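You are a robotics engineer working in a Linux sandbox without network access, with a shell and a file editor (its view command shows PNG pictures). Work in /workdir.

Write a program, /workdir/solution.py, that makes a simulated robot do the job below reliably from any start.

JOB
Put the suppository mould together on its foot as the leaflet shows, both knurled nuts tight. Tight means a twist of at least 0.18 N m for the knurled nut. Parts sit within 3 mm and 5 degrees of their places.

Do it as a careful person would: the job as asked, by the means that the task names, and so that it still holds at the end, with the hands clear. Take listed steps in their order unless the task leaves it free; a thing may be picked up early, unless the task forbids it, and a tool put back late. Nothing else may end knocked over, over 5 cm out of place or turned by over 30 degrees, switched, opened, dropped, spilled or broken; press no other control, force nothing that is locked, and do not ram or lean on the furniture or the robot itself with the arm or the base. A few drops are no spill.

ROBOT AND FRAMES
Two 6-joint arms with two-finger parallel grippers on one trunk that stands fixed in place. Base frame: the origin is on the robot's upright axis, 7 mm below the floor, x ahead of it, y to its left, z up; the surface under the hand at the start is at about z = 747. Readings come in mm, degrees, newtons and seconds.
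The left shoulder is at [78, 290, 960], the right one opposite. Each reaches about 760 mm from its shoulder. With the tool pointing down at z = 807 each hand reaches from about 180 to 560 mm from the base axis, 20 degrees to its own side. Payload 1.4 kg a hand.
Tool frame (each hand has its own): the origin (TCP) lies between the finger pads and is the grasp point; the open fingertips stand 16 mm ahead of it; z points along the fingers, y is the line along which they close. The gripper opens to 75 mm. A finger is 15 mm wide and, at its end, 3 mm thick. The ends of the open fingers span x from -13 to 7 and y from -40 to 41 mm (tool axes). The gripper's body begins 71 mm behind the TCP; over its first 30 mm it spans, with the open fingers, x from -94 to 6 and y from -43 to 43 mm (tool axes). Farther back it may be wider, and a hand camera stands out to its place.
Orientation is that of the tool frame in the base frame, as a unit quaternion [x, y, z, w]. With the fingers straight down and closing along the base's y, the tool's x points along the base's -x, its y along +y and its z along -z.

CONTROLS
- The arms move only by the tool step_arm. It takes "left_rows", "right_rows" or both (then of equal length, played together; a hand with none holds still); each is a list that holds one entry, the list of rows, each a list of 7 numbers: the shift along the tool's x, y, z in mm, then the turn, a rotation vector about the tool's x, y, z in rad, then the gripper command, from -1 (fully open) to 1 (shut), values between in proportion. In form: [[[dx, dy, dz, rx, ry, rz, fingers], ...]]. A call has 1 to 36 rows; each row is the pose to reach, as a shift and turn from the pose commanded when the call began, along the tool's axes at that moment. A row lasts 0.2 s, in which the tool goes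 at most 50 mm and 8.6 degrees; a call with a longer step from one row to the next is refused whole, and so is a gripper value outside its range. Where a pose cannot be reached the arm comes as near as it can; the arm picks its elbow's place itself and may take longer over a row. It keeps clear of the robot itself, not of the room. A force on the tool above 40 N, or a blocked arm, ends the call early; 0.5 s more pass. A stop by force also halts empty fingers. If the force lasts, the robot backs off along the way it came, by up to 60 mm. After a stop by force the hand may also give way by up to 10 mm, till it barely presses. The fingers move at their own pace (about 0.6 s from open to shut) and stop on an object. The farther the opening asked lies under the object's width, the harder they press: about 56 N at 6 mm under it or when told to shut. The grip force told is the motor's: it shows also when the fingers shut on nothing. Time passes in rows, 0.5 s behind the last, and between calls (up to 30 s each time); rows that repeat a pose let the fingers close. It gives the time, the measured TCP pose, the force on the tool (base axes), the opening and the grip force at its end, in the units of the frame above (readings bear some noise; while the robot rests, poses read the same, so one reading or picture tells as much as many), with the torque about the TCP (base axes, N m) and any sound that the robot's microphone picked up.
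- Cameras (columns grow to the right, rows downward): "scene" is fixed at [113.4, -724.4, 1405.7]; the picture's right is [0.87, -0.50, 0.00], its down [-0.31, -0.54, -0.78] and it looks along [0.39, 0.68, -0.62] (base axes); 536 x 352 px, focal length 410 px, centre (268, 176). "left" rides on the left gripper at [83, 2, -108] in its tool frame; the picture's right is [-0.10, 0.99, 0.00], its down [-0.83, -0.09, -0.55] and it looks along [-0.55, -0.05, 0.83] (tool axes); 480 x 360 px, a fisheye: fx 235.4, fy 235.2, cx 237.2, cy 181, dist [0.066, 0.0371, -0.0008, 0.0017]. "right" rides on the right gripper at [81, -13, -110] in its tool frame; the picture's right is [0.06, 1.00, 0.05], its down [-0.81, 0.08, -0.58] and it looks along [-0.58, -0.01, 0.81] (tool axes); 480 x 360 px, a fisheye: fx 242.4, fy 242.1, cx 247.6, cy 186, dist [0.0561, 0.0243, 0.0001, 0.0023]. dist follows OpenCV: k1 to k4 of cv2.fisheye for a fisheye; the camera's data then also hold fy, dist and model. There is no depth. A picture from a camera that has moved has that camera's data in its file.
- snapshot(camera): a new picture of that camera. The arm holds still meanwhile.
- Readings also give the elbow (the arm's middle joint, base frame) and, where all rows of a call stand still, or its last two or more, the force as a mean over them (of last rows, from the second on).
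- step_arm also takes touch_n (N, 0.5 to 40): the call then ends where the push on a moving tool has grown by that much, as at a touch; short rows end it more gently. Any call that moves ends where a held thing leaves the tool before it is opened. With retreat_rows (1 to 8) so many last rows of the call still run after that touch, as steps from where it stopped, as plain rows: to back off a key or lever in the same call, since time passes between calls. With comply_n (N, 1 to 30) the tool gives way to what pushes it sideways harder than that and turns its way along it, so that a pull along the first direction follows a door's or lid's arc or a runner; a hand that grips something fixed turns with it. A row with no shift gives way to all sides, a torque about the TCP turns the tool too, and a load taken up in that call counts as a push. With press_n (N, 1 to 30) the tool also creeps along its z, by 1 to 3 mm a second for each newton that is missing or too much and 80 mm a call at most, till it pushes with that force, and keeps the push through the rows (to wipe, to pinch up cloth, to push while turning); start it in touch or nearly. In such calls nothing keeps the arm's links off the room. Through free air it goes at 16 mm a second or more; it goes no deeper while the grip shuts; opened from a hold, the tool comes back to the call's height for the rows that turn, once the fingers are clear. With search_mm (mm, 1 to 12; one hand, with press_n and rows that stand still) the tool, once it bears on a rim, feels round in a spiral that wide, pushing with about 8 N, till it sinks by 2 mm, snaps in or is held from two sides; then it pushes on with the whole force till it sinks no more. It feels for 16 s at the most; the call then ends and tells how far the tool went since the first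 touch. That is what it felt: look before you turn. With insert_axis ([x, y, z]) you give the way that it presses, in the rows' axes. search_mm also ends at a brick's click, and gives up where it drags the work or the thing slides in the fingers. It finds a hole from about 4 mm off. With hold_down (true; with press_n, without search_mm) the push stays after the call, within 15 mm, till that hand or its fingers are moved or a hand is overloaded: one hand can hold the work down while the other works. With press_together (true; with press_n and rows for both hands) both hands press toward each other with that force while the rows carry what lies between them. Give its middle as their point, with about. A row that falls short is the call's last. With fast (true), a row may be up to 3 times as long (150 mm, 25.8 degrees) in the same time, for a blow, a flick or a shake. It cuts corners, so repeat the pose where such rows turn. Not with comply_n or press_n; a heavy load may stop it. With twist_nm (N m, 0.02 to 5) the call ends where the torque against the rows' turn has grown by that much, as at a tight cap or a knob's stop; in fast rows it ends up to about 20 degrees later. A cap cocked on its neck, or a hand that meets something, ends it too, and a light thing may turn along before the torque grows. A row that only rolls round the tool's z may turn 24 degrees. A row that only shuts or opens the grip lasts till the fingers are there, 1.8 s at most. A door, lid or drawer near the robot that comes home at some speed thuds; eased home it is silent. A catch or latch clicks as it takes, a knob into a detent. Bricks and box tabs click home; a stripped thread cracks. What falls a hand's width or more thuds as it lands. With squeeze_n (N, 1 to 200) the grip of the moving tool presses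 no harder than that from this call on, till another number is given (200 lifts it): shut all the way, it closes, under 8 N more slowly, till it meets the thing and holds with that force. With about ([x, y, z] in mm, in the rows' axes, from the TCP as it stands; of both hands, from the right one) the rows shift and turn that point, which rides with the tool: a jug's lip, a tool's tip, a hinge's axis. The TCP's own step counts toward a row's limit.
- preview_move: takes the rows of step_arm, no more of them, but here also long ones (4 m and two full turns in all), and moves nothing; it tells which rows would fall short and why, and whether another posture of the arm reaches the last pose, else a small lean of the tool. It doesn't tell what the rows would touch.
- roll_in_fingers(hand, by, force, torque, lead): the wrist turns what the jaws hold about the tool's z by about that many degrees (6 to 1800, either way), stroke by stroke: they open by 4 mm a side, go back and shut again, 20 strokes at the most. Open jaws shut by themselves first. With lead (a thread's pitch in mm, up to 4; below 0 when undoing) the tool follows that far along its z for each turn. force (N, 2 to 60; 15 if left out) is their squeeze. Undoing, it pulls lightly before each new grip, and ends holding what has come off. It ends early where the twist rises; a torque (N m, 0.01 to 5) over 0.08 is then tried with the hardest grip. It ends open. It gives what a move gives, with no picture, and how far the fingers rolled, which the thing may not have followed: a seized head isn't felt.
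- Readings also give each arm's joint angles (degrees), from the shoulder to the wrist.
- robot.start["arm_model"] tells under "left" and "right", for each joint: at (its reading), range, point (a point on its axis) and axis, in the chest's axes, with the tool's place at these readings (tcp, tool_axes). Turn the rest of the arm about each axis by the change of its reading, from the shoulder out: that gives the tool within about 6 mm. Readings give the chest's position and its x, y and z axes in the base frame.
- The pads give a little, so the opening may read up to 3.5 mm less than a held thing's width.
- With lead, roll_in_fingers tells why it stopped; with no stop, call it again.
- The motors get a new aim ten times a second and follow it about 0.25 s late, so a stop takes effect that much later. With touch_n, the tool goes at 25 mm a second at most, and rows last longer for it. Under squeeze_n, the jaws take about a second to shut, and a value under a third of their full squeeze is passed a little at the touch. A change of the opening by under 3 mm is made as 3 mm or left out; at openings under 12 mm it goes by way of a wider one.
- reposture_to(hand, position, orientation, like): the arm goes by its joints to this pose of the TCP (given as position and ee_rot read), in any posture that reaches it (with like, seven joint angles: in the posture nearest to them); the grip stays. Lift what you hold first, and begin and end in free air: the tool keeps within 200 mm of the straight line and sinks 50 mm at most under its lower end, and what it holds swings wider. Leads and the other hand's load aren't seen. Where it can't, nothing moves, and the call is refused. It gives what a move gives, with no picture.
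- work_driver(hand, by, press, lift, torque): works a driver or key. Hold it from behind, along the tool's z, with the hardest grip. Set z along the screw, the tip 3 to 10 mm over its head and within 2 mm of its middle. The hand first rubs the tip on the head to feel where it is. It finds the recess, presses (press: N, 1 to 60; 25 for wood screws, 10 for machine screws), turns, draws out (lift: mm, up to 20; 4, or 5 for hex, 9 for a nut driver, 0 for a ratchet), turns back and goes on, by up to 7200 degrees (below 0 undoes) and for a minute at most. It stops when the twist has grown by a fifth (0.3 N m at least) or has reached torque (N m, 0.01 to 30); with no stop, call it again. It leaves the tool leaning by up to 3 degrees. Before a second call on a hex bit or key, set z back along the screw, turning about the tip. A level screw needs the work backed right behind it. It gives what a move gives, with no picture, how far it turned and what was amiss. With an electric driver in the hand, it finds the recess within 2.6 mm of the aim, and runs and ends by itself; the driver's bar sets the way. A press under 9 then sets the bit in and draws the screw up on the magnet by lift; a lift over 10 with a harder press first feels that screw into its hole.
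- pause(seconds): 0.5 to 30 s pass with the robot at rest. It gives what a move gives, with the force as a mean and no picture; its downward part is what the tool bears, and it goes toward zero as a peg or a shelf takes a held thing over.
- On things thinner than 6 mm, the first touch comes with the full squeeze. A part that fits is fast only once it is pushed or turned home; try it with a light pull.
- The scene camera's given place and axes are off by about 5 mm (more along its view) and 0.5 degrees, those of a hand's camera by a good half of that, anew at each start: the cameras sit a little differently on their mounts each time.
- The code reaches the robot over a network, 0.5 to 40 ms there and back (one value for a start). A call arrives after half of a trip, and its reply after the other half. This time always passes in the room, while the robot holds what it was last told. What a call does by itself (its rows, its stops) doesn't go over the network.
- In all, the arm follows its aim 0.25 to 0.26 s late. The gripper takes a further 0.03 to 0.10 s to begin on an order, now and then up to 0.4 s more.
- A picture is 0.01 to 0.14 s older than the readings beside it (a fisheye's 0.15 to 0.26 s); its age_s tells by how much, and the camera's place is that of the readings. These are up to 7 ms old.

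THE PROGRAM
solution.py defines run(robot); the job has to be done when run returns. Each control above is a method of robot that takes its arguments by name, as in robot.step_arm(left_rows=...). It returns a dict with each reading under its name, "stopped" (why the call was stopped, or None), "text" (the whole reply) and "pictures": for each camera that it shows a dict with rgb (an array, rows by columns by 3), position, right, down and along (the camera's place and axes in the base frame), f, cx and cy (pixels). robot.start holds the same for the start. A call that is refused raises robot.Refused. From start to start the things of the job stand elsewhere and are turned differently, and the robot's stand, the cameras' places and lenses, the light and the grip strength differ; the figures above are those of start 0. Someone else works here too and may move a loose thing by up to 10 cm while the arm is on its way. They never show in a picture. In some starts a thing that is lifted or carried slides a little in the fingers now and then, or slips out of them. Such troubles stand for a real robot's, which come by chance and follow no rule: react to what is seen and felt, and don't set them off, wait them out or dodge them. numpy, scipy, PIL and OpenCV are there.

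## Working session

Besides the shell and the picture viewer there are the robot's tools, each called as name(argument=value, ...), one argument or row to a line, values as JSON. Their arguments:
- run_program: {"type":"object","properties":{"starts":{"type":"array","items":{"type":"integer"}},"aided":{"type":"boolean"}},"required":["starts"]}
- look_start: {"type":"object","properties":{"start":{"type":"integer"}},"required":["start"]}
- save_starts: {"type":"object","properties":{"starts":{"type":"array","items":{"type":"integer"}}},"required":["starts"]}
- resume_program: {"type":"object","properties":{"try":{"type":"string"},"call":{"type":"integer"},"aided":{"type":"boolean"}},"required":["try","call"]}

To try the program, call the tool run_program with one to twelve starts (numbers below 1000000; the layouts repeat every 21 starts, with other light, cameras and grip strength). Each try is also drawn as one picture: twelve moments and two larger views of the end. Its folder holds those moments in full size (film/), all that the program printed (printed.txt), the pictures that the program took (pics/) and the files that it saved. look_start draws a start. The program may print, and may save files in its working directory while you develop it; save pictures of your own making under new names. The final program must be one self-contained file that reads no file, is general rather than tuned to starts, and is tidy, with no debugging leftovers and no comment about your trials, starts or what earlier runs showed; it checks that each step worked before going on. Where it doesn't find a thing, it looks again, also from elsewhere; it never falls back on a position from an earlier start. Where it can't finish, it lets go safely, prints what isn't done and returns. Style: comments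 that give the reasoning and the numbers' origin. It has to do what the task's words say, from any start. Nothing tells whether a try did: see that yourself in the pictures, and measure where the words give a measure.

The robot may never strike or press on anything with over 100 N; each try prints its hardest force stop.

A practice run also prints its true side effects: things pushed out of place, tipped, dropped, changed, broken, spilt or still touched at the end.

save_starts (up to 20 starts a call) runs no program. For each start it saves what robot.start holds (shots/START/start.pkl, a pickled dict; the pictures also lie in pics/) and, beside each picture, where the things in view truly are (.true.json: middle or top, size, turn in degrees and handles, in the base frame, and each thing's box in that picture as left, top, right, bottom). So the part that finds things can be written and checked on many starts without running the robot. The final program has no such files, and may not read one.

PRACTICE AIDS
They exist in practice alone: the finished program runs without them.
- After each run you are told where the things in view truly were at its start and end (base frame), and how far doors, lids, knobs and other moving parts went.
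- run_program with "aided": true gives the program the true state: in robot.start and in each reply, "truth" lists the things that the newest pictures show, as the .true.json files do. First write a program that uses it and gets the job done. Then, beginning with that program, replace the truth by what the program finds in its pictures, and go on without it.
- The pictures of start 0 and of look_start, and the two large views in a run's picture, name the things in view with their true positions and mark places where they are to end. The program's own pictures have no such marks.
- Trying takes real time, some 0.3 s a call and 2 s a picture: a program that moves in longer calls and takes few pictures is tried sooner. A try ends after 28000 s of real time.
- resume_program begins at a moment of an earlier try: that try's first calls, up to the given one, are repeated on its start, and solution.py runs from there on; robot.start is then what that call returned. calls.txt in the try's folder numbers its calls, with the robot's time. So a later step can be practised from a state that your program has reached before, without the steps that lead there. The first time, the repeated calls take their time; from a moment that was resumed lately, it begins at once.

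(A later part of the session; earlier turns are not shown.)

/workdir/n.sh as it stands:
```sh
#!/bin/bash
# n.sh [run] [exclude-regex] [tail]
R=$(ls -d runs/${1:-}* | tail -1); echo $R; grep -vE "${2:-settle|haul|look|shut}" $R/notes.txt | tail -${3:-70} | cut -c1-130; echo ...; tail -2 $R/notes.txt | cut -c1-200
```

resume_program(
  try="020_start12",
  call=351,
)

```text
start 12: the program ran to its end; ended at 1162 s after 27 calls; force stops 0; side effects: sm pin1 is still touched; picture: runs/021_start12/film.png
truly, at the start (base frame, mm): tip plate middle [353.0, 78.0, 756.0], turned -83.0 degrees; barrel plate middle [563.0, -298.0, 758.0], turned 5.0 degrees; pouring frame middle [498.0, 152.0, 754.0], turned 173.0 degrees; guide pin middle [510.0, 254.0, 755.0], turned -18.0 degrees; guide pin middle [437.0, -142.0, 755.0], turned 52.0 degrees; dust lid middle [438.0, -403.0, 762.0], turned 6.0 degrees; knurled nut middle [420.0, -179.0, 763.0], turned -170.0 degrees; knurled nut middle [344.0, -170.0, 763.0], turned -20.0 degrees; pin block middle [437.0, -3.0, 766.0], turned -79.0 degrees; mould foot middle [563.0, -134.0, 782.0], turned -90.0 degrees
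truly, at the end (base frame, mm): tip plate middle [483.0, -193.0, 773.0], turned -84.0 degrees; barrel plate middle [483.0, -194.0, 788.0], turned 97.0 degrees; pouring frame middle [483.0, -193.0, 802.0], turned 97.0 degrees; guide pin middle [489.0, -246.0, 795.0], turned 55.0 degrees; guide pin middle [476.0, -138.0, 819.0], turned -1.0 degrees; dust lid middle [438.0, -403.0, 762.0], turned 6.0 degrees; knurled nut middle [266.0, 2.0, 763.0], turned -170.0 degrees; knurled nut middle [344.0, -170.0, 763.0], turned -20.0 degrees; mould foot middle [483.0, -193.0, 782.0], turned -83.0 degrees; pin block middle [437.0, -3.0, 766.0], turned -79.0 degrees; leaflet middle [749.0, -58.0, 872.0], turned -88.0 degrees
behold(hand, part)
    ~~~~~~~~~~~^^^^^^^^^^^^
  File "solution.py", line 1487, in behold
    raise Mishap(f"the {part.name} is not where it was")
<run_path>.Mishap: the guide pin is not where it was
```

```bash
cd /workdir && ./n.sh "" "settle|shut|in hand" 80
```

```text
runs/021_start12
351 CHECKPOINT guide pin
351 pick left guide pin -30 0
353   look l guid:0.85/1.0/1.8
355   look l guid:0.82/1.0/0.9
361   look l !guid:0.67/0.5/0.9
363   look l guid:0.92/0.5/2.0
363 fit guide pin
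366   look l pour:0.95/0.8/2.1 guid:0.88/0.5/1.2
366 CHECKPOINT over guide pin
371   look l pour:0.91/0.7/1.1 guid:0.91/0.5/0.7
372   lower [-0.34  1.48 -1.59] [0.22 0.29 0.11] [-0.2, 0.4, -0.6]
373   lower [ -1.03   3.79 -11.73] [1.18 0.34 0.32] [2.3, -3.1, -0.7]
374   look l foot:0.96/0.4/1.2 pour:0.83/0.7/0.8 guid:0.59/0.4/0.5
374   engage 0 [0. 0.] [  3.45   1.25 -11.51] 1.10
375   lower [0.34 0.44 0.39] [ 0.11 -0.05  0.08] [-0.3, -0.3, 0.5]
376   lower [-1.99  3.51 -4.21] [0.77 0.58 0.24] [-0.1, 0.2, 0.1]
377   lower [ -2.37   5.83 -13.01] [1.48 0.75 0.56] [2.3, -1.7, 0.0]
378   look l pour:0.85/0.7/0.5 !guid:0.55/0.4/0.2
...
377   lower [ -2.37   5.83 -13.01] [1.48 0.75 0.56] [2.3, -1.7, 0.0]
378   look l pour:0.85/0.7/0.5 !guid:0.55/0.4/0.2
```

```bash
cd /workdir && ls && wc -l src/*.py
```

```text
ba.py
build.py
crop.py
dev.py
dry.py
fing.py
kin.py
lay.py
lk.py
mont.py
n.sh
off.py
pics
plot.py
runs
shots
solution.py
src
start0
t0.py
t1.py
t10.py
t11.py
t2.py
t3.py
t4.py
t5.py
t6.py
t7.py
t8.py
t9.py
tab.py
v
zoom.py
   146 src/a_geom.py
    99 src/b_shapes.py
    94 src/base0.py
    94 src/c_parts.py
    56 src/d_hand.py
    36 src/e1.py
    18 src/e2.py
    11 src/e3.py
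    23 src/e4.py
   229 src/e_view.py
   303 src/f_world.py
    91 src/g_arms.py
    73 src/h_space.py
   167 src/i_mover.py
   219 src/j_grips.py
   107 src/k_handle.py
   103 src/l_job.py
    22 src/x1.py
    18 src/x2.py
    11 src/x3.py
    14 src/x4.py
    47 src/zdev.py
  1981 total
```

```bash
cd /workdir && cat src/a_geom.py src/b_shapes.py src/c_parts.py src/d_hand.py
```

```text
import functools
import heapq
import itertools
from types import SimpleNamespace

import cv2
import numpy as np
from scipy import ndimage
from scipy.linalg import block_diag
from scipy.spatial.transform import Rotation

# ----------------------------------------------------------------------------------------------
# Poses (4 x 4 matrices, mm and degrees) and the arms' kinematics
# ----------------------------------------------------------------------------------------------

X, Y, Z = np.eye(3)
DOWN = np.diag([-1.0, 1.0, -1.0])       # fingers straight down, closing along the base's y
SIDE = {"left": 1.0, "right": -1.0}


def rot(vector):
    return Rotation.from_rotvec(vector).as_matrix()


def rotvec(R):
    return Rotation.from_matrix(R).as_rotvec()


def rx(deg):
    c, s = np.cos(np.radians(deg)), np.sin(np.radians(deg))
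    return np.array([[1, 0, 0], [0, c, -s], [0, s, c]])


def ry(deg):
    c, s = np.cos(np.radians(deg)), np.sin(np.radians(deg))
    return np.array([[c, 0, s], [0, 1, 0], [-s, 0, c]])


def rz(deg):
    c, s = np.cos(np.radians(deg)), np.sin(np.radians(deg))
    return np.array([[c, -s, 0], [s, c, 0], [0, 0, 1]])


def pose(R=np.eye(3), p=(0, 0, 0)):
    T = np.eye(4)
    T[:3, :3], T[:3, 3] = R, p
    return T


def shift(v):
    return pose(p=v)


def inv(T):
    return pose(T[:3, :3].T, -T[:3, :3].T @ T[:3, 3])


def apply(T, points):
    return np.asarray(points, float) @ T[:3, :3].T + T[:3, 3]


def norm(v):
    return np.sqrt(np.sum(np.square(v), axis=-1))


def unit(v):
    return v / (norm(v)[..., None] + 1e-12)


def angle(R):
    return np.degrees(np.arccos(np.clip((np.trace(R[:3, :3]) - 1) / 2, -1, 1)))


def angle_between(a, b):
    return np.degrees(np.arccos(np.clip(unit(a) @ unit(b), -1, 1)))


def heading(v):
    return np.degrees(np.arctan2(v[1], v[0]))


def wrap(deg, period=360.0):
    return (deg + period / 2) % period - period / 2


def turned_about(R, point):
    """The motion that turns by R about a fixed point."""
    return pose(R, point - R @ point)


def nudged(T, d):
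    """T shifted by d[:3] and turned about its own origin by the rotation vector d[3:] (outer axes)."""
    return pose(rot(d[3:]) @ T[:3, :3], T[:3, 3] + d[:3])


def gap(T, U):
    """The d for which nudged(U, d) is T."""
    return np.r_[T[:3, 3] - U[:3, 3], rotvec(T[:3, :3] @ U[:3, :3].T)]


def aligned(a, b):
    """The smallest rotation that takes direction a to direction b."""
    return rot(unit(np.cross(a, b)) * np.radians(angle_between(a, b)))


# The links as robot.start["arm_model"] gives them. The last two axes meet, which makes the
# inverse kinematics closed-form. Angles here are those of the right arm; the left one is mirrored.
SHOULDER = {hand: np.array([60.0, 300.0 * side, 960.0]) for hand, side in SIDE.items()}
SHOULDER_OUT, UPPER_ARM, FOREARM, FOREARM_BEND, WRIST = 20.0, 264.0, 252.2, 103.76, 74.0
WRIST_TO_TCP = np.array([44.0, 0.0, 166.3])


def forward(hand, q):
    pitch = 90 - q[1] - q[2] - q[3]
    rises = np.radians([90 - q[1], FOREARM_BEND - q[1] - q[2], pitch])
    links = np.array([UPPER_ARM, FOREARM, WRIST])
    wrist = SHOULDER[hand] + rz(q[0]) @ [SHOULDER_OUT + links @ np.cos(rises), 0, links @ np.sin(rises)]
    R = rz(q[0]) @ ry(-90 - pitch) @ DOWN @ rx(q[4] - 90) @ rz(q[5])
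    return pose(R, wrist + R @ WRIST_TO_TCP)


def joints(hand, T):
    """The six joint angles for a tool pose, elbow up; None beyond the arm's length."""
    wrist = T[:3, 3] - T[:3, :3] @ WRIST_TO_TCP - SHOULDER[hand]
    swing = heading(wrist)
    x, _, z = (rz(-swing) @ T[:3, :3]).T
    pitch = np.arctan2(z[0], -z[2]) - np.pi / 2
    c, s = np.cos(pitch), np.sin(pitch)
    roll = np.arctan2(x[1] * (c * z[0] + s * z[2]) - z[1] * (c * x[0] + s * x[2]), s * x[0] - c * x[2])
    out, up = np.hypot(wrist[0], wrist[1]) - SHOULDER_OUT - WRIST * c, wrist[2] - WRIST * s
    span = np.hypot(out, up)
    cosine = (UPPER_ARM ** 2 + span ** 2 - FOREARM ** 2) / (2 * UPPER_ARM * span)
    if abs(cosine) > 1:
        return None
    rise = np.arctan2(up, out) + np.arccos(cosine)
    fall = np.arctan2(up - UPPER_ARM * np.sin(rise), out - UPPER_ARM * np.cos(rise))
    rise, fall, pitch, roll, side = np.degrees([rise, fall, pitch, roll, np.arcsin(min(max(z[1], -1), 1))])
    return np.array([swing, 90 - rise, FOREARM_BEND - 90 + rise - fall, 90 - FOREARM_BEND + fall - pitch,
                     90 - side, roll])


def reading(reply, hand):
    """The tool's pose as the motors tell it."""
    return pose(Rotation.from_quat(reply[hand + "_ee_rot"]).as_matrix(), reply[hand + "_position"])


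# ----------------------------------------------------------------------------------------------
# Shapes: solids that hide and obstruct, and the edges that a camera sees of them
# ----------------------------------------------------------------------------------------------

class Shape:
    """A thing as boxes and upright cylinders. Every edge sample has a point, a direction, the normals
    of the two faces that meet there, and a weight each as an outline and as a crease."""

    def __init__(self):
        self.boxes, self.cylinders, self.cones = [], [], []
        self.samples = np.zeros((0, 14))

    def edge(self, points, along, n1, n2, outline, crease):
        columns = [np.broadcast_to(np.asarray(v, float), points.shape) for v in (points, along, n1, n2)]
        if outline or crease:
            self.samples = np.vstack([self.samples, np.hstack(columns + [np.tile([outline, crease], (len(points), 1))])])
        return self

    def line(self, a, b, n1, n2, outline=1.0, crease=1.0, step=3.0):
        a, b = np.array(a, float), np.array(b, float)
        n = max(2, int(norm(b - a) / step))
        return self.edge(a + np.outer((np.arange(n) + .5) / n, b - a), unit(b - a), n1, n2, outline, crease)

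    def rectangle(self, hx, hy, z, face, outline=1.0, crease=1.0, wall=1.0):
        for s in (-1, 1):
            self.line((-hx, s * hy, z), (hx, s * hy, z), face * Z, wall * s * Y, outline, crease)
            self.line((s * hx, -hy, z), (s * hx, hy, z), face * Z, wall * s * X, outline, crease, step=2.0)
        return self

    def circle(self, x, y, z, r, face, outline=1.0, crease=1.0, wall=1.0, n=16):
        a = np.arange(n) * 2 * np.pi / n
        out = np.c_[np.cos(a), np.sin(a), 0 * a]
        return self.edge([x, y, z] + r * out, np.cross(Z, out), face * Z, wall * out, outline, crease)

    def box(self, hx, hy, z0, z1, top=(1.0, 1.0), bottom=(1.0, 0.0), upright=1.0):
        self.boxes.append((hx, hy, z0, z1))
        for sx, sy in itertools.product((-1, 1), repeat=2):
            self.line((sx * hx, sy * hy, z0), (sx * hx, sy * hy, z1), sx * X, sy * Y, upright, 0.0)
        return self.rectangle(hx, hy, z1, 1, *top).rectangle(hx, hy, z0, -1, *bottom)

    def cylinder(self, x, z0, z1, r0, r1=None, weight=1.0):
        r1 = r0 if r1 is None else r1
        self.cylinders.append((x, z0, z1, min(r0, r1)))
        n = max(2, int((z1 - z0) / 1.5))
        for t in (np.arange(n) + .5) / n:
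            self.cones.append((x, z0 + t * (z1 - z0), r0 + t * (r1 - r0), (r1 - r0) / (z1 - z0), weight))
        return self

    def hull(self):
        """Points along the solids' upper and lower rims, at most 12 mm apart."""
        points = [(x + r * np.cos(a), r * np.sin(a), z) for x, z0, z1, r in self.cylinders
                  for z in (z0, z1) for a in np.arange(8) * np.pi / 4]
        for hx, hy, z0, z1 in self.boxes:
            xs, ys = (np.linspace(-h, h, 2 + int(h / 6)) for h in (hx, hy))
            points += [(x, y, z) for x in xs for y in ys for z in (z0, z1) if abs(x) == hx or abs(y) == hy]
        return np.array(points)

    def edges(self, eye):
        """Points, directions and weights of the edges as seen from eye; weight 0 where they face away."""
        S = self.samples
        sight = eye - S[:, :3]
        faces = (np.sum(sight * S[:, 6:9], 1) > 0).astype(int) + (np.sum(sight * S[:, 9:12], 1) > 0)
        points, along, weights = [S[:, :3]], [S[:, 3:6]], [(faces == 1) * S[:, 12] + (faces == 2) * S[:, 13]]
        if self.cones:
            x, z, r, slope, weight = np.array(self.cones).T
            towards = np.arctan2(eye[1], eye[0] - x)
            cosine = (r + slope * (eye[2] - z)) / (np.hypot(eye[0] - x, eye[1]) + 1e-9)
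            for s in (-1, 1):
                a = towards + s * np.arccos(np.clip(cosine, -1, 1))
                out = np.c_[np.cos(a), np.sin(a), 0 * a]
                points.append(np.c_[x, 0 * x, z] + r[:, None] * out)
                along.append(unit(Z + slope[:, None] * out))
                weights.append(weight * (abs(cosine) < .9))
        return np.vstack(points), np.vstack(along), np.concatenate(weights)

    def hides(self, eye, points, grow):
        """Whether the solids, grown by so many mm, lie between eye and each point."""
        d = points - eye
        d = np.where(abs(d) < 1e-9, 1e-9, d)
        hidden = np.zeros(len(points), bool)
        for hx, hy, z0, z1 in self.boxes:
            a, b = (np.array([-hx, -hy, z0]) - grow - eye) / d, (np.array([hx, hy, z1]) + grow - eye) / d
            hidden |= np.maximum(np.minimum(a, b).max(1), 0) < np.minimum(np.maximum(a, b).min(1), 1)
        for x, z0, z1, r in self.cylinders:
            e = eye[:2] - [x, 0]
            dd = np.sum(d[:, :2] ** 2, 1)
            mid = -(d[:, :2] @ e) / dd
            half = np.sqrt(np.maximum(mid ** 2 - (e @ e - (r + grow) ** 2) / dd, 0))
            a, b = (z0 - grow - eye[2]) / d[:, 2], (z1 + grow - eye[2]) / d[:, 2]
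            enter, leave = np.maximum(mid - half, np.minimum(a, b)), np.minimum(mid + half, np.maximum(a, b))
            hidden |= np.maximum(enter, 0) < np.minimum(leave, 1)
        return hidden

    def distance(self, points):
        """How far each point lies outside the solids; negative inside."""
        beyond = [abs(points - (z0 + z1) / 2 * Z) - [hx, hy, (z1 - z0) / 2] for hx, hy, z0, z1 in self.boxes]
        beyond += [np.stack([np.hypot(points[..., 0] - x, points[..., 1]) - r, abs(points[..., 2] - (z0 + z1) / 2) - (z1 - z0) / 2], -1)
                   for x, z0, z1, r in self.cylinders]
        return np.min([norm(np.maximum(d, 0)) + np.minimum(d.max(-1), 0) for d in beyond], 0)
# The kit at its nominal size, measured in close pictures. At a given start all of it is larger or
# smaller by one common factor, which is estimated along with the poses.
STUD_X, PIN_X = 78.0, 54.0              # the holes' distances from a plate's middle
FOOT_TOP, STUD_TOP = 16.8, 67.6
PLATES = {"tip plate": 14.0, "barrel plate": 18.0, "pouring frame": 10.0}   # thickness, in the leaflet's order
STACK_TOP = FOOT_TOP + sum(PLATES.values())
PIN_SHAFT, PIN_LENGTH = 38.0, 51.5
NUT_HUB, NUT_HEIGHT = 16.8, 29.0
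LID_PLUG, LID_HEIGHT = 6.0, 26.0
# In newtons, from how far the arm sags under them.
WEIGHTS = {"tip plate": 2.9, "barrel plate": 3.0, "pouring frame": 1.6, "nut": .8, "guide pin": .3, "lid": .2}


def resting(shape, R):
    """The pose in which a shape, turned by R, stands on the plane z = 0."""
    return pose(R, -Z * (shape.hull() @ R[2]).min())


class Kind:
    """A sort of part: its shape, points of known colour, and the ways in which it can lie (the usual one first)."""

    def __init__(self, name, shape, probes, ways, count=1):
        self.name, self.shape, self.count = name, shape, count
        self.probes = {colour: np.array(list(points), float) for colour, points in probes.items()}
        self.ways = [way if way.shape == (4, 4) else resting(shape, way) for way in ways]
        self.hull = shape.hull()
        self.middle = (self.hull.min(0) + self.hull.max(0)) / 2 * Z
        self.round, self.radius = not shape.boxes, norm(self.hull).max()

    def way(self, T):
        """The number of the way of lying that is nearest to the pose T."""
        return int(np.argmax([-abs(way[2, 2] - T[2, 2]) if self.round else way[2, :3] @ T[2, :3] for way in self.ways]))

    def period(self, way):
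        """After what turn about the vertical it looks the same again when it lies that way."""
        if self.round:
            return 1 if abs(way[2, 2]) > .9 else 360
        return 180


def plate_kind(name, colour, sides):
    """sides: how well the lower edges show; the polished walls mirror the mat."""
    top = PLATES[name]
    shape = Shape().box(92, 21.95, 0, top, bottom=(sides, 0.0), upright=sides)
    for s in (-1, 1):
        shape.circle(s * STUD_X, 0, top, 4.5, 1, wall=-1).circle(s * PIN_X, 0, top, 4.3, 1, wall=-1)
    if name == "pouring frame":
        shape.rectangle(42.25, 15.25, top, 1, wall=-1)
    return Kind(name, shape, {colour: itertools.product((-85, -45, 0, 45, 85), (-18, 18), [top])}, [np.eye(3)])


def foot_kind():
    shape = Shape().box(109.5, 42.1, 3.3, FOOT_TOP - .3, top=(1.0, 0.0))
    for x in (-STUD_X, STUD_X):
        shape.cylinder(x, FOOT_TOP, 56, 3.95, weight=.5).cylinder(x, 56, 66, 3.9)
        shape.circle(x, 0, STUD_TOP, 2.8, 1, crease=.5, n=12)
    return Kind("foot", shape, {"dark": itertools.product((-100, -40, 40, 100), (-33, 0, 33), [12])}, [np.eye(4)])


def pin_kind():
    """The origin is at the tip, z runs to the head."""
    shape = Shape().cylinder(0, PIN_SHAFT, PIN_LENGTH, 7.85).cylinder(0, 5.5, PIN_SHAFT, 3.75, weight=.4)
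    shape.cylinder(0, 0, 5.5, 1.9, 3.75, weight=.4).circle(0, 0, 0, 1.9, -1, .5, 0.0, n=8)
    shape.circle(0, 0, PIN_LENGTH, 7.6, 1, crease=0.0, n=24).circle(0, 0, PIN_SHAFT, 7.7, -1, crease=0.0, n=24)
    probes = {"dark": [(3, 0, 42), (-3, 0, 47), (0, 4, 45), (0, -4, 45)], "metal": [(0, 0, z) for z in (8, 15, 22)]}
    return Kind("guide pin", shape, probes, [pose(ry(83.2), 3.4 * Z), ry(180)], count=2)


def nut_kind():
    shape = Shape().cylinder(0, 0, NUT_HUB, 8.55, weight=.6).cylinder(0, NUT_HUB, NUT_HEIGHT - 1, 14.15, weight=.6)
    shape.circle(0, 0, NUT_HEIGHT, 13.0, 1, n=32).circle(0, 0, NUT_HEIGHT, 4.3, 1, wall=-1)
    shape.circle(0, 0, NUT_HUB, 14.1, -1, .6, 0.0, n=32).circle(0, 0, 0, 8.55, -1, .6, 0.0)
    probes = {"brass": [(10, 0, 26), (-10, 0, 26), (0, 10, 26), (0, -10, 26), (5, 0, 3), (-5, 0, 3)]}
    return Kind("nut", shape, probes, [np.eye(3), ry(90), ry(71.5), ry(180)], count=2)


def lid_kind():
    shape = Shape().box(43.8, 18.85, LID_PLUG, 9, top=(1.0, 1.0), bottom=(0.0, 0.0), upright=0.0)
    shape.box(15.1, 5.45, 9, LID_HEIGHT, top=(.3, 0.0), bottom=(0.0, 0.0), upright=.3)
    return Kind("lid", shape, {"light": itertools.product((-39, 0, 39), (-14, 14), [9])}, [np.eye(4)])


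def block_kind():
    """The block that the pins are kept in. It is no part of the mould, only something to keep clear of."""
    shape = Shape().box(45, 22.5, 0, 34, top=(1.0, .3), bottom=(1.0, .3))
    probes = {"bare": itertools.product((-40, 40), (-18, 18), (5, 29)), "light": [(0, 0, 34), (45, 0, 17), (0, 22, 17)]}
    return Kind("pin block", shape, probes, [np.eye(3), rx(90), ry(-90)])


KINDS = {kind.name: kind for kind in (
    foot_kind(), plate_kind("tip plate", "brass", .2), plate_kind("barrel plate", "light", 0.0),
    plate_kind("pouring frame", "blue", .3), block_kind(), lid_kind(), nut_kind(), pin_kind())}




# ----------------------------------------------------------------------------------------------
# The hand's own shape, in the tool frame
# ----------------------------------------------------------------------------------------------

# Sections of a finger from its outline in the hand cameras: z, thickness, x of the back edge.
FINGER = np.array([[15.4, 2.8, -2], [9.6, 3.73, -9.5], [1.6, 5.21, -16.8], [-8.4, 6.78, -23.2], [-18.4, 10.03, -29.8],
                   [-33.4, 16.39, -40.1], [-48.4, 22.62, -51], [-59.4, 24.25, -60]])
FINGER_FRONT, FINGERTIP = 6.6, np.array([2.6, 0.0, 15.4])
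FULLY_OPEN = 75.0


def block_points(xs, ys, zs):
    """Points over the faces of a block, closer together than a stud could pass unnoticed."""
    points = np.array(list(itertools.product(*(np.linspace(a, b, 2 + int((b - a) / 12)) for a, b in (xs, ys, zs)))))
    return points[((points == points.min(0)) | (points == points.max(0))).any(1)]


HAND_BODY = [block_points((-94, 7), (-50, 50), (-100, -64)), block_points((-80, -8), (-36, 36), (-240, -100))]
HAND_CAMERA = [block_points((62, 102), (-30, 30), (-135, -95)), block_points((-10, 70), (-15, 15), (-160, -115))]


def finger_hulls(opening):
    """Point sets whose convex hulls make up the two fingers."""
    return [np.array([(x, side * (opening / 2 + y), z) for z, thick, back in FINGER[i:i + 2]
                      for x, y in ((FINGER_FRONT, 0), (FINGER_FRONT, thick), (back, 0), (back, thick * .7))])
            for side in (-1, 1) for i in range(len(FINGER) - 1)]


@functools.cache
def finger_points(opening):
    hulls = np.array(finger_hulls(opening))
    return np.unique(np.round((hulls[:, :, None] + hulls[:, None, 1::2]).reshape(-1, 3) / 2, 1), axis=0)


class FingerOutline:
    """The fingers' edges as their own camera sees them, in the manner of a Shape."""

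    def __init__(self, opening):
        self.shape = Shape()
        z, thick, back = FINGER[1:].T
        for side in (-1, 1):
            lines = [np.c_[FINGER_FRONT + 0 * z, side * (opening / 2 + thick), z]]
            if opening > 40:
                lines.append(np.c_[back, side * opening / 2 + 0 * z, z][:-2])
            for line in lines:
                for a, b in zip(line, line[1:]):
                    self.shape.line(a, b, X, X, step=2.0)
            self.shape.edge((FINGERTIP + side * (opening / 2 + 1.2) * Y)[None], Y, X, X, 4.0, 4.0)

    def edges(self, eye):
        return self.shape.samples[:, :3], self.shape.samples[:, 3:6], self.shape.samples[:, 12]

    def hides(self, eye, points, grow):
        return np.zeros(len(points), bool)
```

```bash
cd /workdir && cat src/e_view.py
```

```text
# ----------------------------------------------------------------------------------------------
# One picture of a hand camera: colours to find parts by, edges to measure them by
# ----------------------------------------------------------------------------------------------

GAMMA = 2.2     # a blurred edge lies at the steepest step of the light itself, not of the pixel values


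def ramp(value, zero, one):
    return np.clip((value - zero) / (one - zero), 0, 1)


def colour_maps(rgb):
    """How well each pixel fits each colour, from 0 to 1. Colours are taken relative to the green
    mat in the same picture, which cancels the camera's cast and exposure."""
    r, g, b = np.log(cv2.GaussianBlur(rgb, (0, 0), .7) + 8).transpose(2, 0, 1)
    red, blue = r - g, b - g
    green = (red + blue < -.2) & (red < -.05) & (blue < -.02)
    red0, blue0, g0 = [np.median(c[green]) for c in (red, blue, g)] if green.sum() > 2000 else (-.22, -.22, 4.9)
    red, blue, bright = red - red0, blue - blue0, g - g0
    paler = (red + blue) / -(red0 + blue0)      # 0 for the mat's green, about 1 for grey
    brass, azure = ramp(red - blue, .24, .36) * ramp(red, .12, .2), ramp(blue - red, .1, .2) * ramp(blue, .12, .2)
    bare = np.maximum.reduce([ramp(paler, .35, .6), brass, azure])
    grey = bare * (1 - brass) * ramp(blue - red, .3, .2)
    return {"mat": 1 - bare, "bare": bare, "brass": brass, "blue": azure, "light": grey * ramp(bright, -.3, -.1),
            "dark": grey * ramp(bright, -.2, -.4), "metal": np.maximum(ramp(paler, .2, .45), ramp(abs(bright), .15, .35))}


def sample(image, uv):
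    flat = uv.reshape(-1, 2).astype(np.float32)
    padded = np.resize(flat, (len(flat) // 1024 + 1, 1024, 2))      # cv2.remap wants a picture-shaped map
    values = cv2.remap(image, padded, None, cv2.INTER_LINEAR, borderMode=cv2.BORDER_REPLICATE)
    return values.reshape(-1, *image.shape[2:])[:len(flat)].reshape(uv.shape[:-1] + image.shape[2:])


def scaled(T, scale):
    return pose(T[:3, :3] * scale, T[:3, 3])


class Outline:
    """The visible edge samples of a shape at some pose: pixels, normals, weights, and how each pixel
    moves with the shape's shift (mm), its turn about its origin (rad) and the scale."""

    def __init__(self, view, shape, T, scale, others):
        eye = apply(inv(T), view.eye) / scale
        local, along, weight = shape.edges(eye)
        facing = (weight > 0) & ~shape.hides(eye, local, -.3)
        local, along, weight = local[facing], along[facing], weight[facing]
        points = apply(T, local * scale)
        shown = view.shows(points, scale, others)
        self.share = weight[shown].sum() / weight.sum()
        points, along, weight = points[shown], along[shown] @ T[:3, :3].T, weight[shown]
        self.uv = view.project(points)
        per_mm = np.stack([(view.project(points + .01 * axis) - self.uv) / .01 for axis in (X, Y, Z)], -1)
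        tangent = np.einsum("nij,nj->ni", per_mm, along)
        self.weight = weight * np.minimum(norm(tangent) / 1.2, 1)     # crowded samples tell the same thing
        self.expected = self.weight * np.minimum(weight, 1)           # a faint edge may be missing altogether
        self.slack = np.maximum(1, .9 * view.lens["f"] / norm(points - view.eye))   # from close by, chamfers and glints count
        self.normal = unit(tangent) @ [[0, 1], [-1, 0]]
        lever = (points - T[:3, 3])[:, None]
        self.motion = np.dstack([per_mm, np.cross(lever, per_mm), np.sum(lever * per_mm, -1) / scale])
        self.across = np.einsum("ni,nij->nj", self.normal, self.motion)


class View:
    def __init__(self, picture, hand, state):
        self.lens, self.hand, self.state = picture, hand, state
        rgb = picture["rgb"].astype(np.float32)
        light = (rgb / 128) ** GAMMA / GAMMA
        channels = [light.mean(2), light[..., 0] - light[..., 1], .8 * (light[..., 2] - light[..., 1])]
        self.image = cv2.GaussianBlur(np.dstack(channels), (0, 0), .6)
        self.colours = {name: values.astype(np.float32) for name, values in colour_maps(rgb).items()}
        self.clear = np.pad(np.ones(np.array(rgb.shape[:2]) - 6, np.float32), 3)
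        self.camera = np.eye(4)

    @property
    def eye(self):
        return self.camera[:3, 3]

    def project(self, points):
        x, y, z = np.moveaxis((points - self.eye) @ self.camera[:3, :3], -1, 0)
        r = np.sqrt(x * x + y * y) + 1e-9
        theta, k, lens = np.arctan2(r, z), self.lens["dist"], self.lens
        t = theta * theta
        d = theta * (1 + t * (k[0] + t * (k[1] + t * (k[2] + t * k[3])))) / r
        return np.stack([lens["cx"] + lens["f"] * x * d, lens["cy"] + lens["fy"] * y * d], -1)

    def cover(self, hulls, margin):
        """Leaves out the pixels of these convex point sets, and a margin of pixels round them."""
        for hull in hulls:
            hull = (hull[:, None] + hull[None]).reshape(-1, 3) / 2 if len(hull) < 10 else hull
            hull = hull[unit(hull - self.eye) @ self.camera[:3, 2] > .1]
            if len(hull):
                outline = cv2.convexHull(np.round(self.project(hull)).astype(np.int32))
                cv2.fillConvexPoly(self.clear, outline, 0)
                cv2.polylines(self.clear, [outline], True, 0, 2 * margin)

    def shows(self, points, scale=1.0, others=()):
        """Whether each point is in the picture and behind neither a hand nor one of the other (shape, pose)."""
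        shown = sample(self.clear, self.project(points)) > .5
        for shape, T in others:
            back = inv(T)
            shown &= ~shape.hides(apply(back, self.eye) / scale, apply(back, points) / scale, 1.0)
        return shown

    def colour(self, name, points):
        """The colour's fit at each point, and whether the point is clear of the hands."""
        uv = self.project(points)
        return sample(self.colours[name], uv), sample(self.clear, uv)

    def edge_maps(self):
        """For eight directions, how much of an edge facing that way is near each pixel."""
        gx, gy = (cv2.Sobel(self.image, -1, *d) / 8 for d in ((1, 0), (0, 1)))
        level = cv2.blur(self.image[..., 0], (5, 5)) * GAMMA + .03
        xx, xy, yy = (cv2.GaussianBlur(np.sum(p, 2) / level, (0, 0), .7) for p in (gx * gx, gx * gy, gy * gy))
        facing = [(xx - yy) * float(np.cos(2 * a)) + 2 * xy * float(np.sin(2 * a)) for a in np.arange(8) * np.pi / 8]
        return np.stack([cv2.GaussianBlur(ramp(np.sqrt(np.maximum(f, 0)), .015, .09), (0, 0), 1.0) for f in facing])

    def search(self, outline, spread, reach):
        """The change of pose, among those that the covariance spread allows and that move the outline
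        by at most reach pixels, which lays it best on the picture's edges."""
        values, vectors = np.linalg.eigh(spread)
        root = vectors * np.sqrt(np.maximum(values, 0))
        motion = outline.motion @ root
        values, vectors = np.linalg.eigh(np.einsum("n,nij,nik->jk", outline.weight / outline.weight.sum(), motion, motion))
        pixels = np.sqrt(np.maximum(values, 1e-9))
        step = 1.5
        if 3 * pixels.max() < 2 * step:
            return np.zeros(7)
        while np.prod(2 * (np.minimum(3 * pixels, reach) // step) + 1) > 12000:
            step *= 1.1
        counts = (np.minimum(3 * pixels, reach) // step).astype(int)
        grid = (np.indices(2 * counts + 1).reshape(7, -1).T - counts) * step / pixels
        few = slice(None, None, 1 + len(motion) // 90)
        uv = outline.uv[few] + np.tensordot(grid, motion[few] @ vectors, (1, 2))
        u, v = np.moveaxis(np.clip(uv + .5, 0, np.array(self.clear.shape[::-1]) - 1).astype(int), -1, 0)
        facing = np.round(heading(outline.normal[few].T) / 22.5).astype(int) % 8
        found = np.where(self.clear[v, u] > 0, self.edge_maps[facing, v, u], .25)
        score = found @ outline.weight[few] / outline.weight[few].sum() - .004 * np.sum(grid ** 2, 1)
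        return root @ vectors @ grid[score.argmax()]

    def match(self, outline, reach):
        """For each sample: the offset along its normal to a clear edge within reach pixels, and that edge's strength."""
        offsets = np.arange(-reach - 1, reach + 1.01, .5)
        uv = outline.uv[:, None] + outline.normal[:, None] * offsets[:, None]
        beside = .8 * outline.normal[:, None, ::-1] * [1, -1]
        lines = sample(self.image, np.stack([uv - beside, uv, uv + beside]))
        profile = lines.mean(0)
        slope = norm(profile[:, 2:] - profile[:, :-2])
        parallel = norm(lines[2] - lines[0])[:, 1:-1] < 1.1 * slope        # to within 35 degrees
        strength = parallel * slope / np.sqrt(cv2.blur(profile[..., 0], (7, 1))[:, 1:-1] * GAMMA + .03)
        a, b, c, strength, offsets = slope[:, :-2], slope[:, 1:-1], slope[:, 2:], strength[:, 1:-1], offsets[2:-2]
        strength = strength * ((b >= a) & (b > c) & (strength > .035))
        best = np.arange(len(b)), np.argmax(np.sqrt(strength) * np.exp(-(offsets / reach) ** 2), 1)
        between = np.clip(.25 * (a - c)[best] / np.minimum((a - 2 * b + c)[best], -1e-6), -.25, .25)
        return offsets[best[1]] + between, np.minimum(strength[best] / .12, 1)

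    def fit(self, shape, T, scale, spread, others=(), reach=25):
        """Lays a shape's edges on the picture's, starting from T and scale, whose covariance is spread.
        None if too little of it is in sight."""
        outline = Outline(self, shape, T, scale, others)
        if outline.weight.sum() < 6:
            return None
        change = self.search(outline, spread, reach)
        for window in (4, 3, 3, 2, 2):
            outline = Outline(self, shape, nudged(T, change[:6]), scale + change[6], others)
            if outline.weight.sum() < 6:
                return None
            offset, strength = self.match(outline, window + round(outline.slack.mean() - 1))
            weight = outline.weight * strength / (1 + (4 * offset / window / outline.slack) ** 2) ** 2 / outline.slack
            weight = weight / .3 ** 2 / (2 + weight.sum() / 60)    # the samples share part of their error
            information = outline.across.T @ (outline.across * weight[:, None])
            pull = outline.across.T @ (weight * offset) + information @ change
            change = spread @ np.linalg.solve(np.eye(7) + information @ spread, pull)
        support = np.average((strength > 0) * ramp(abs(offset) / outline.slack, 1.2, .6), weights=outline.expected)
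        return SimpleNamespace(T=nudged(T, change[:6]), scale=scale + change[6], information=information, pull=pull,
                               support=support, share=outline.share, size=outline.weight.sum(),
                               surprise=np.sqrt(max(change @ (pull - information @ change), 0)))

    def likeness(self, kind, T, scale, others=()):
        """How well the colours at a pose are those of that kind of part."""
        fits = []
        for name, points in kind.probes.items():
            points = apply(T, points * scale)
            fits += list(self.colour(name, points)[0][self.shows(points, scale, others)])
        return np.mean(fits) if fits else 1.0

    def candidates(self, kind, way, spots, scale):
        """The poses, with the part's middle at one of the spots on the table and lying that way, in
        which it has its own colour and mat all round; the best first."""
        base = scaled(way, scale)
        base[:3, 3] = way[2, 3] * scale * Z - (base[:3, :3] @ kind.middle) * [1, 1, 0]
        hull = apply(base, kind.hull)
        name, first = next(iter(kind.probes.items()))
        first = apply(base, first)
        tops = spots + first[:, 2].mean() * Z
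        uv, mm_per_pixel = self.project(tops), norm(tops - self.eye) / self.lens["f"]
        near = mm_per_pixel < 2.4
        for colour, within in ((name, norm(first[:, :2]).min() + 3), ("mat", np.ptp(hull, axis=0).min() + 25)):
            distance = cv2.distanceTransform((self.colours[colour] * self.clear < .5).astype(np.uint8), cv2.DIST_L2, 3)
            near &= sample(distance, uv) * mm_per_pixel < within
        turns = np.array([rz(a) for a in np.arange(0, kind.period(way), min(480 / norm(hull[:, :2]).max(), 20))])
        spot, turn = (a.ravel() for a in np.meshgrid(np.flatnonzero(near), np.arange(len(turns))))
        score = np.zeros(len(spot))

        def placed(points):
            return spots[spot, None] + (points @ turns.transpose(0, 2, 1))[turn]

        for name, points in [(name, first[[0, -1]])] + [(n, apply(base, p)) for n, p in kind.probes.items()]:
            fits, clear = self.colour(name, placed(points))
            fits = np.mean(fits * clear + .5 * (1 - clear), 1)
            spot, turn, score = (a[fits > .55] for a in (spot, turn, score + fits / (1 + len(kind.probes))))
        # Of two points just outside the part, one on the table and one level with its top, one is
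        # seen against the mat from wherever the camera looks.
        outward = np.array([rz(a)[0] for a in range(0, 360, 30)])
        half = np.ptp(hull, axis=0) / 2 + 6
        ring = half * outward / abs(outward).max(1, keepdims=True)
        low, high = (fits * clear + .5 * (1 - clear) for fits, clear in
                     (self.colour("mat", placed(ring + z * Z)) for z in (0, min(hull[:, 2].max(), 2 * first[:, 2].max()))))
        round_it = np.maximum(low, high).mean(1)
        score = (score + round_it) * (round_it > .55)
        found = []
        while len(found) < kind.count + 2 and score.any():
            i = score.argmax()
            found.append(pose(turns[turn[i]], spots[spot[i]]) @ pose(way[:3, :3], base[:3, 3]))
            score[norm(spots[spot] - spots[spot[i]]) < 25] = 0
        return found
```

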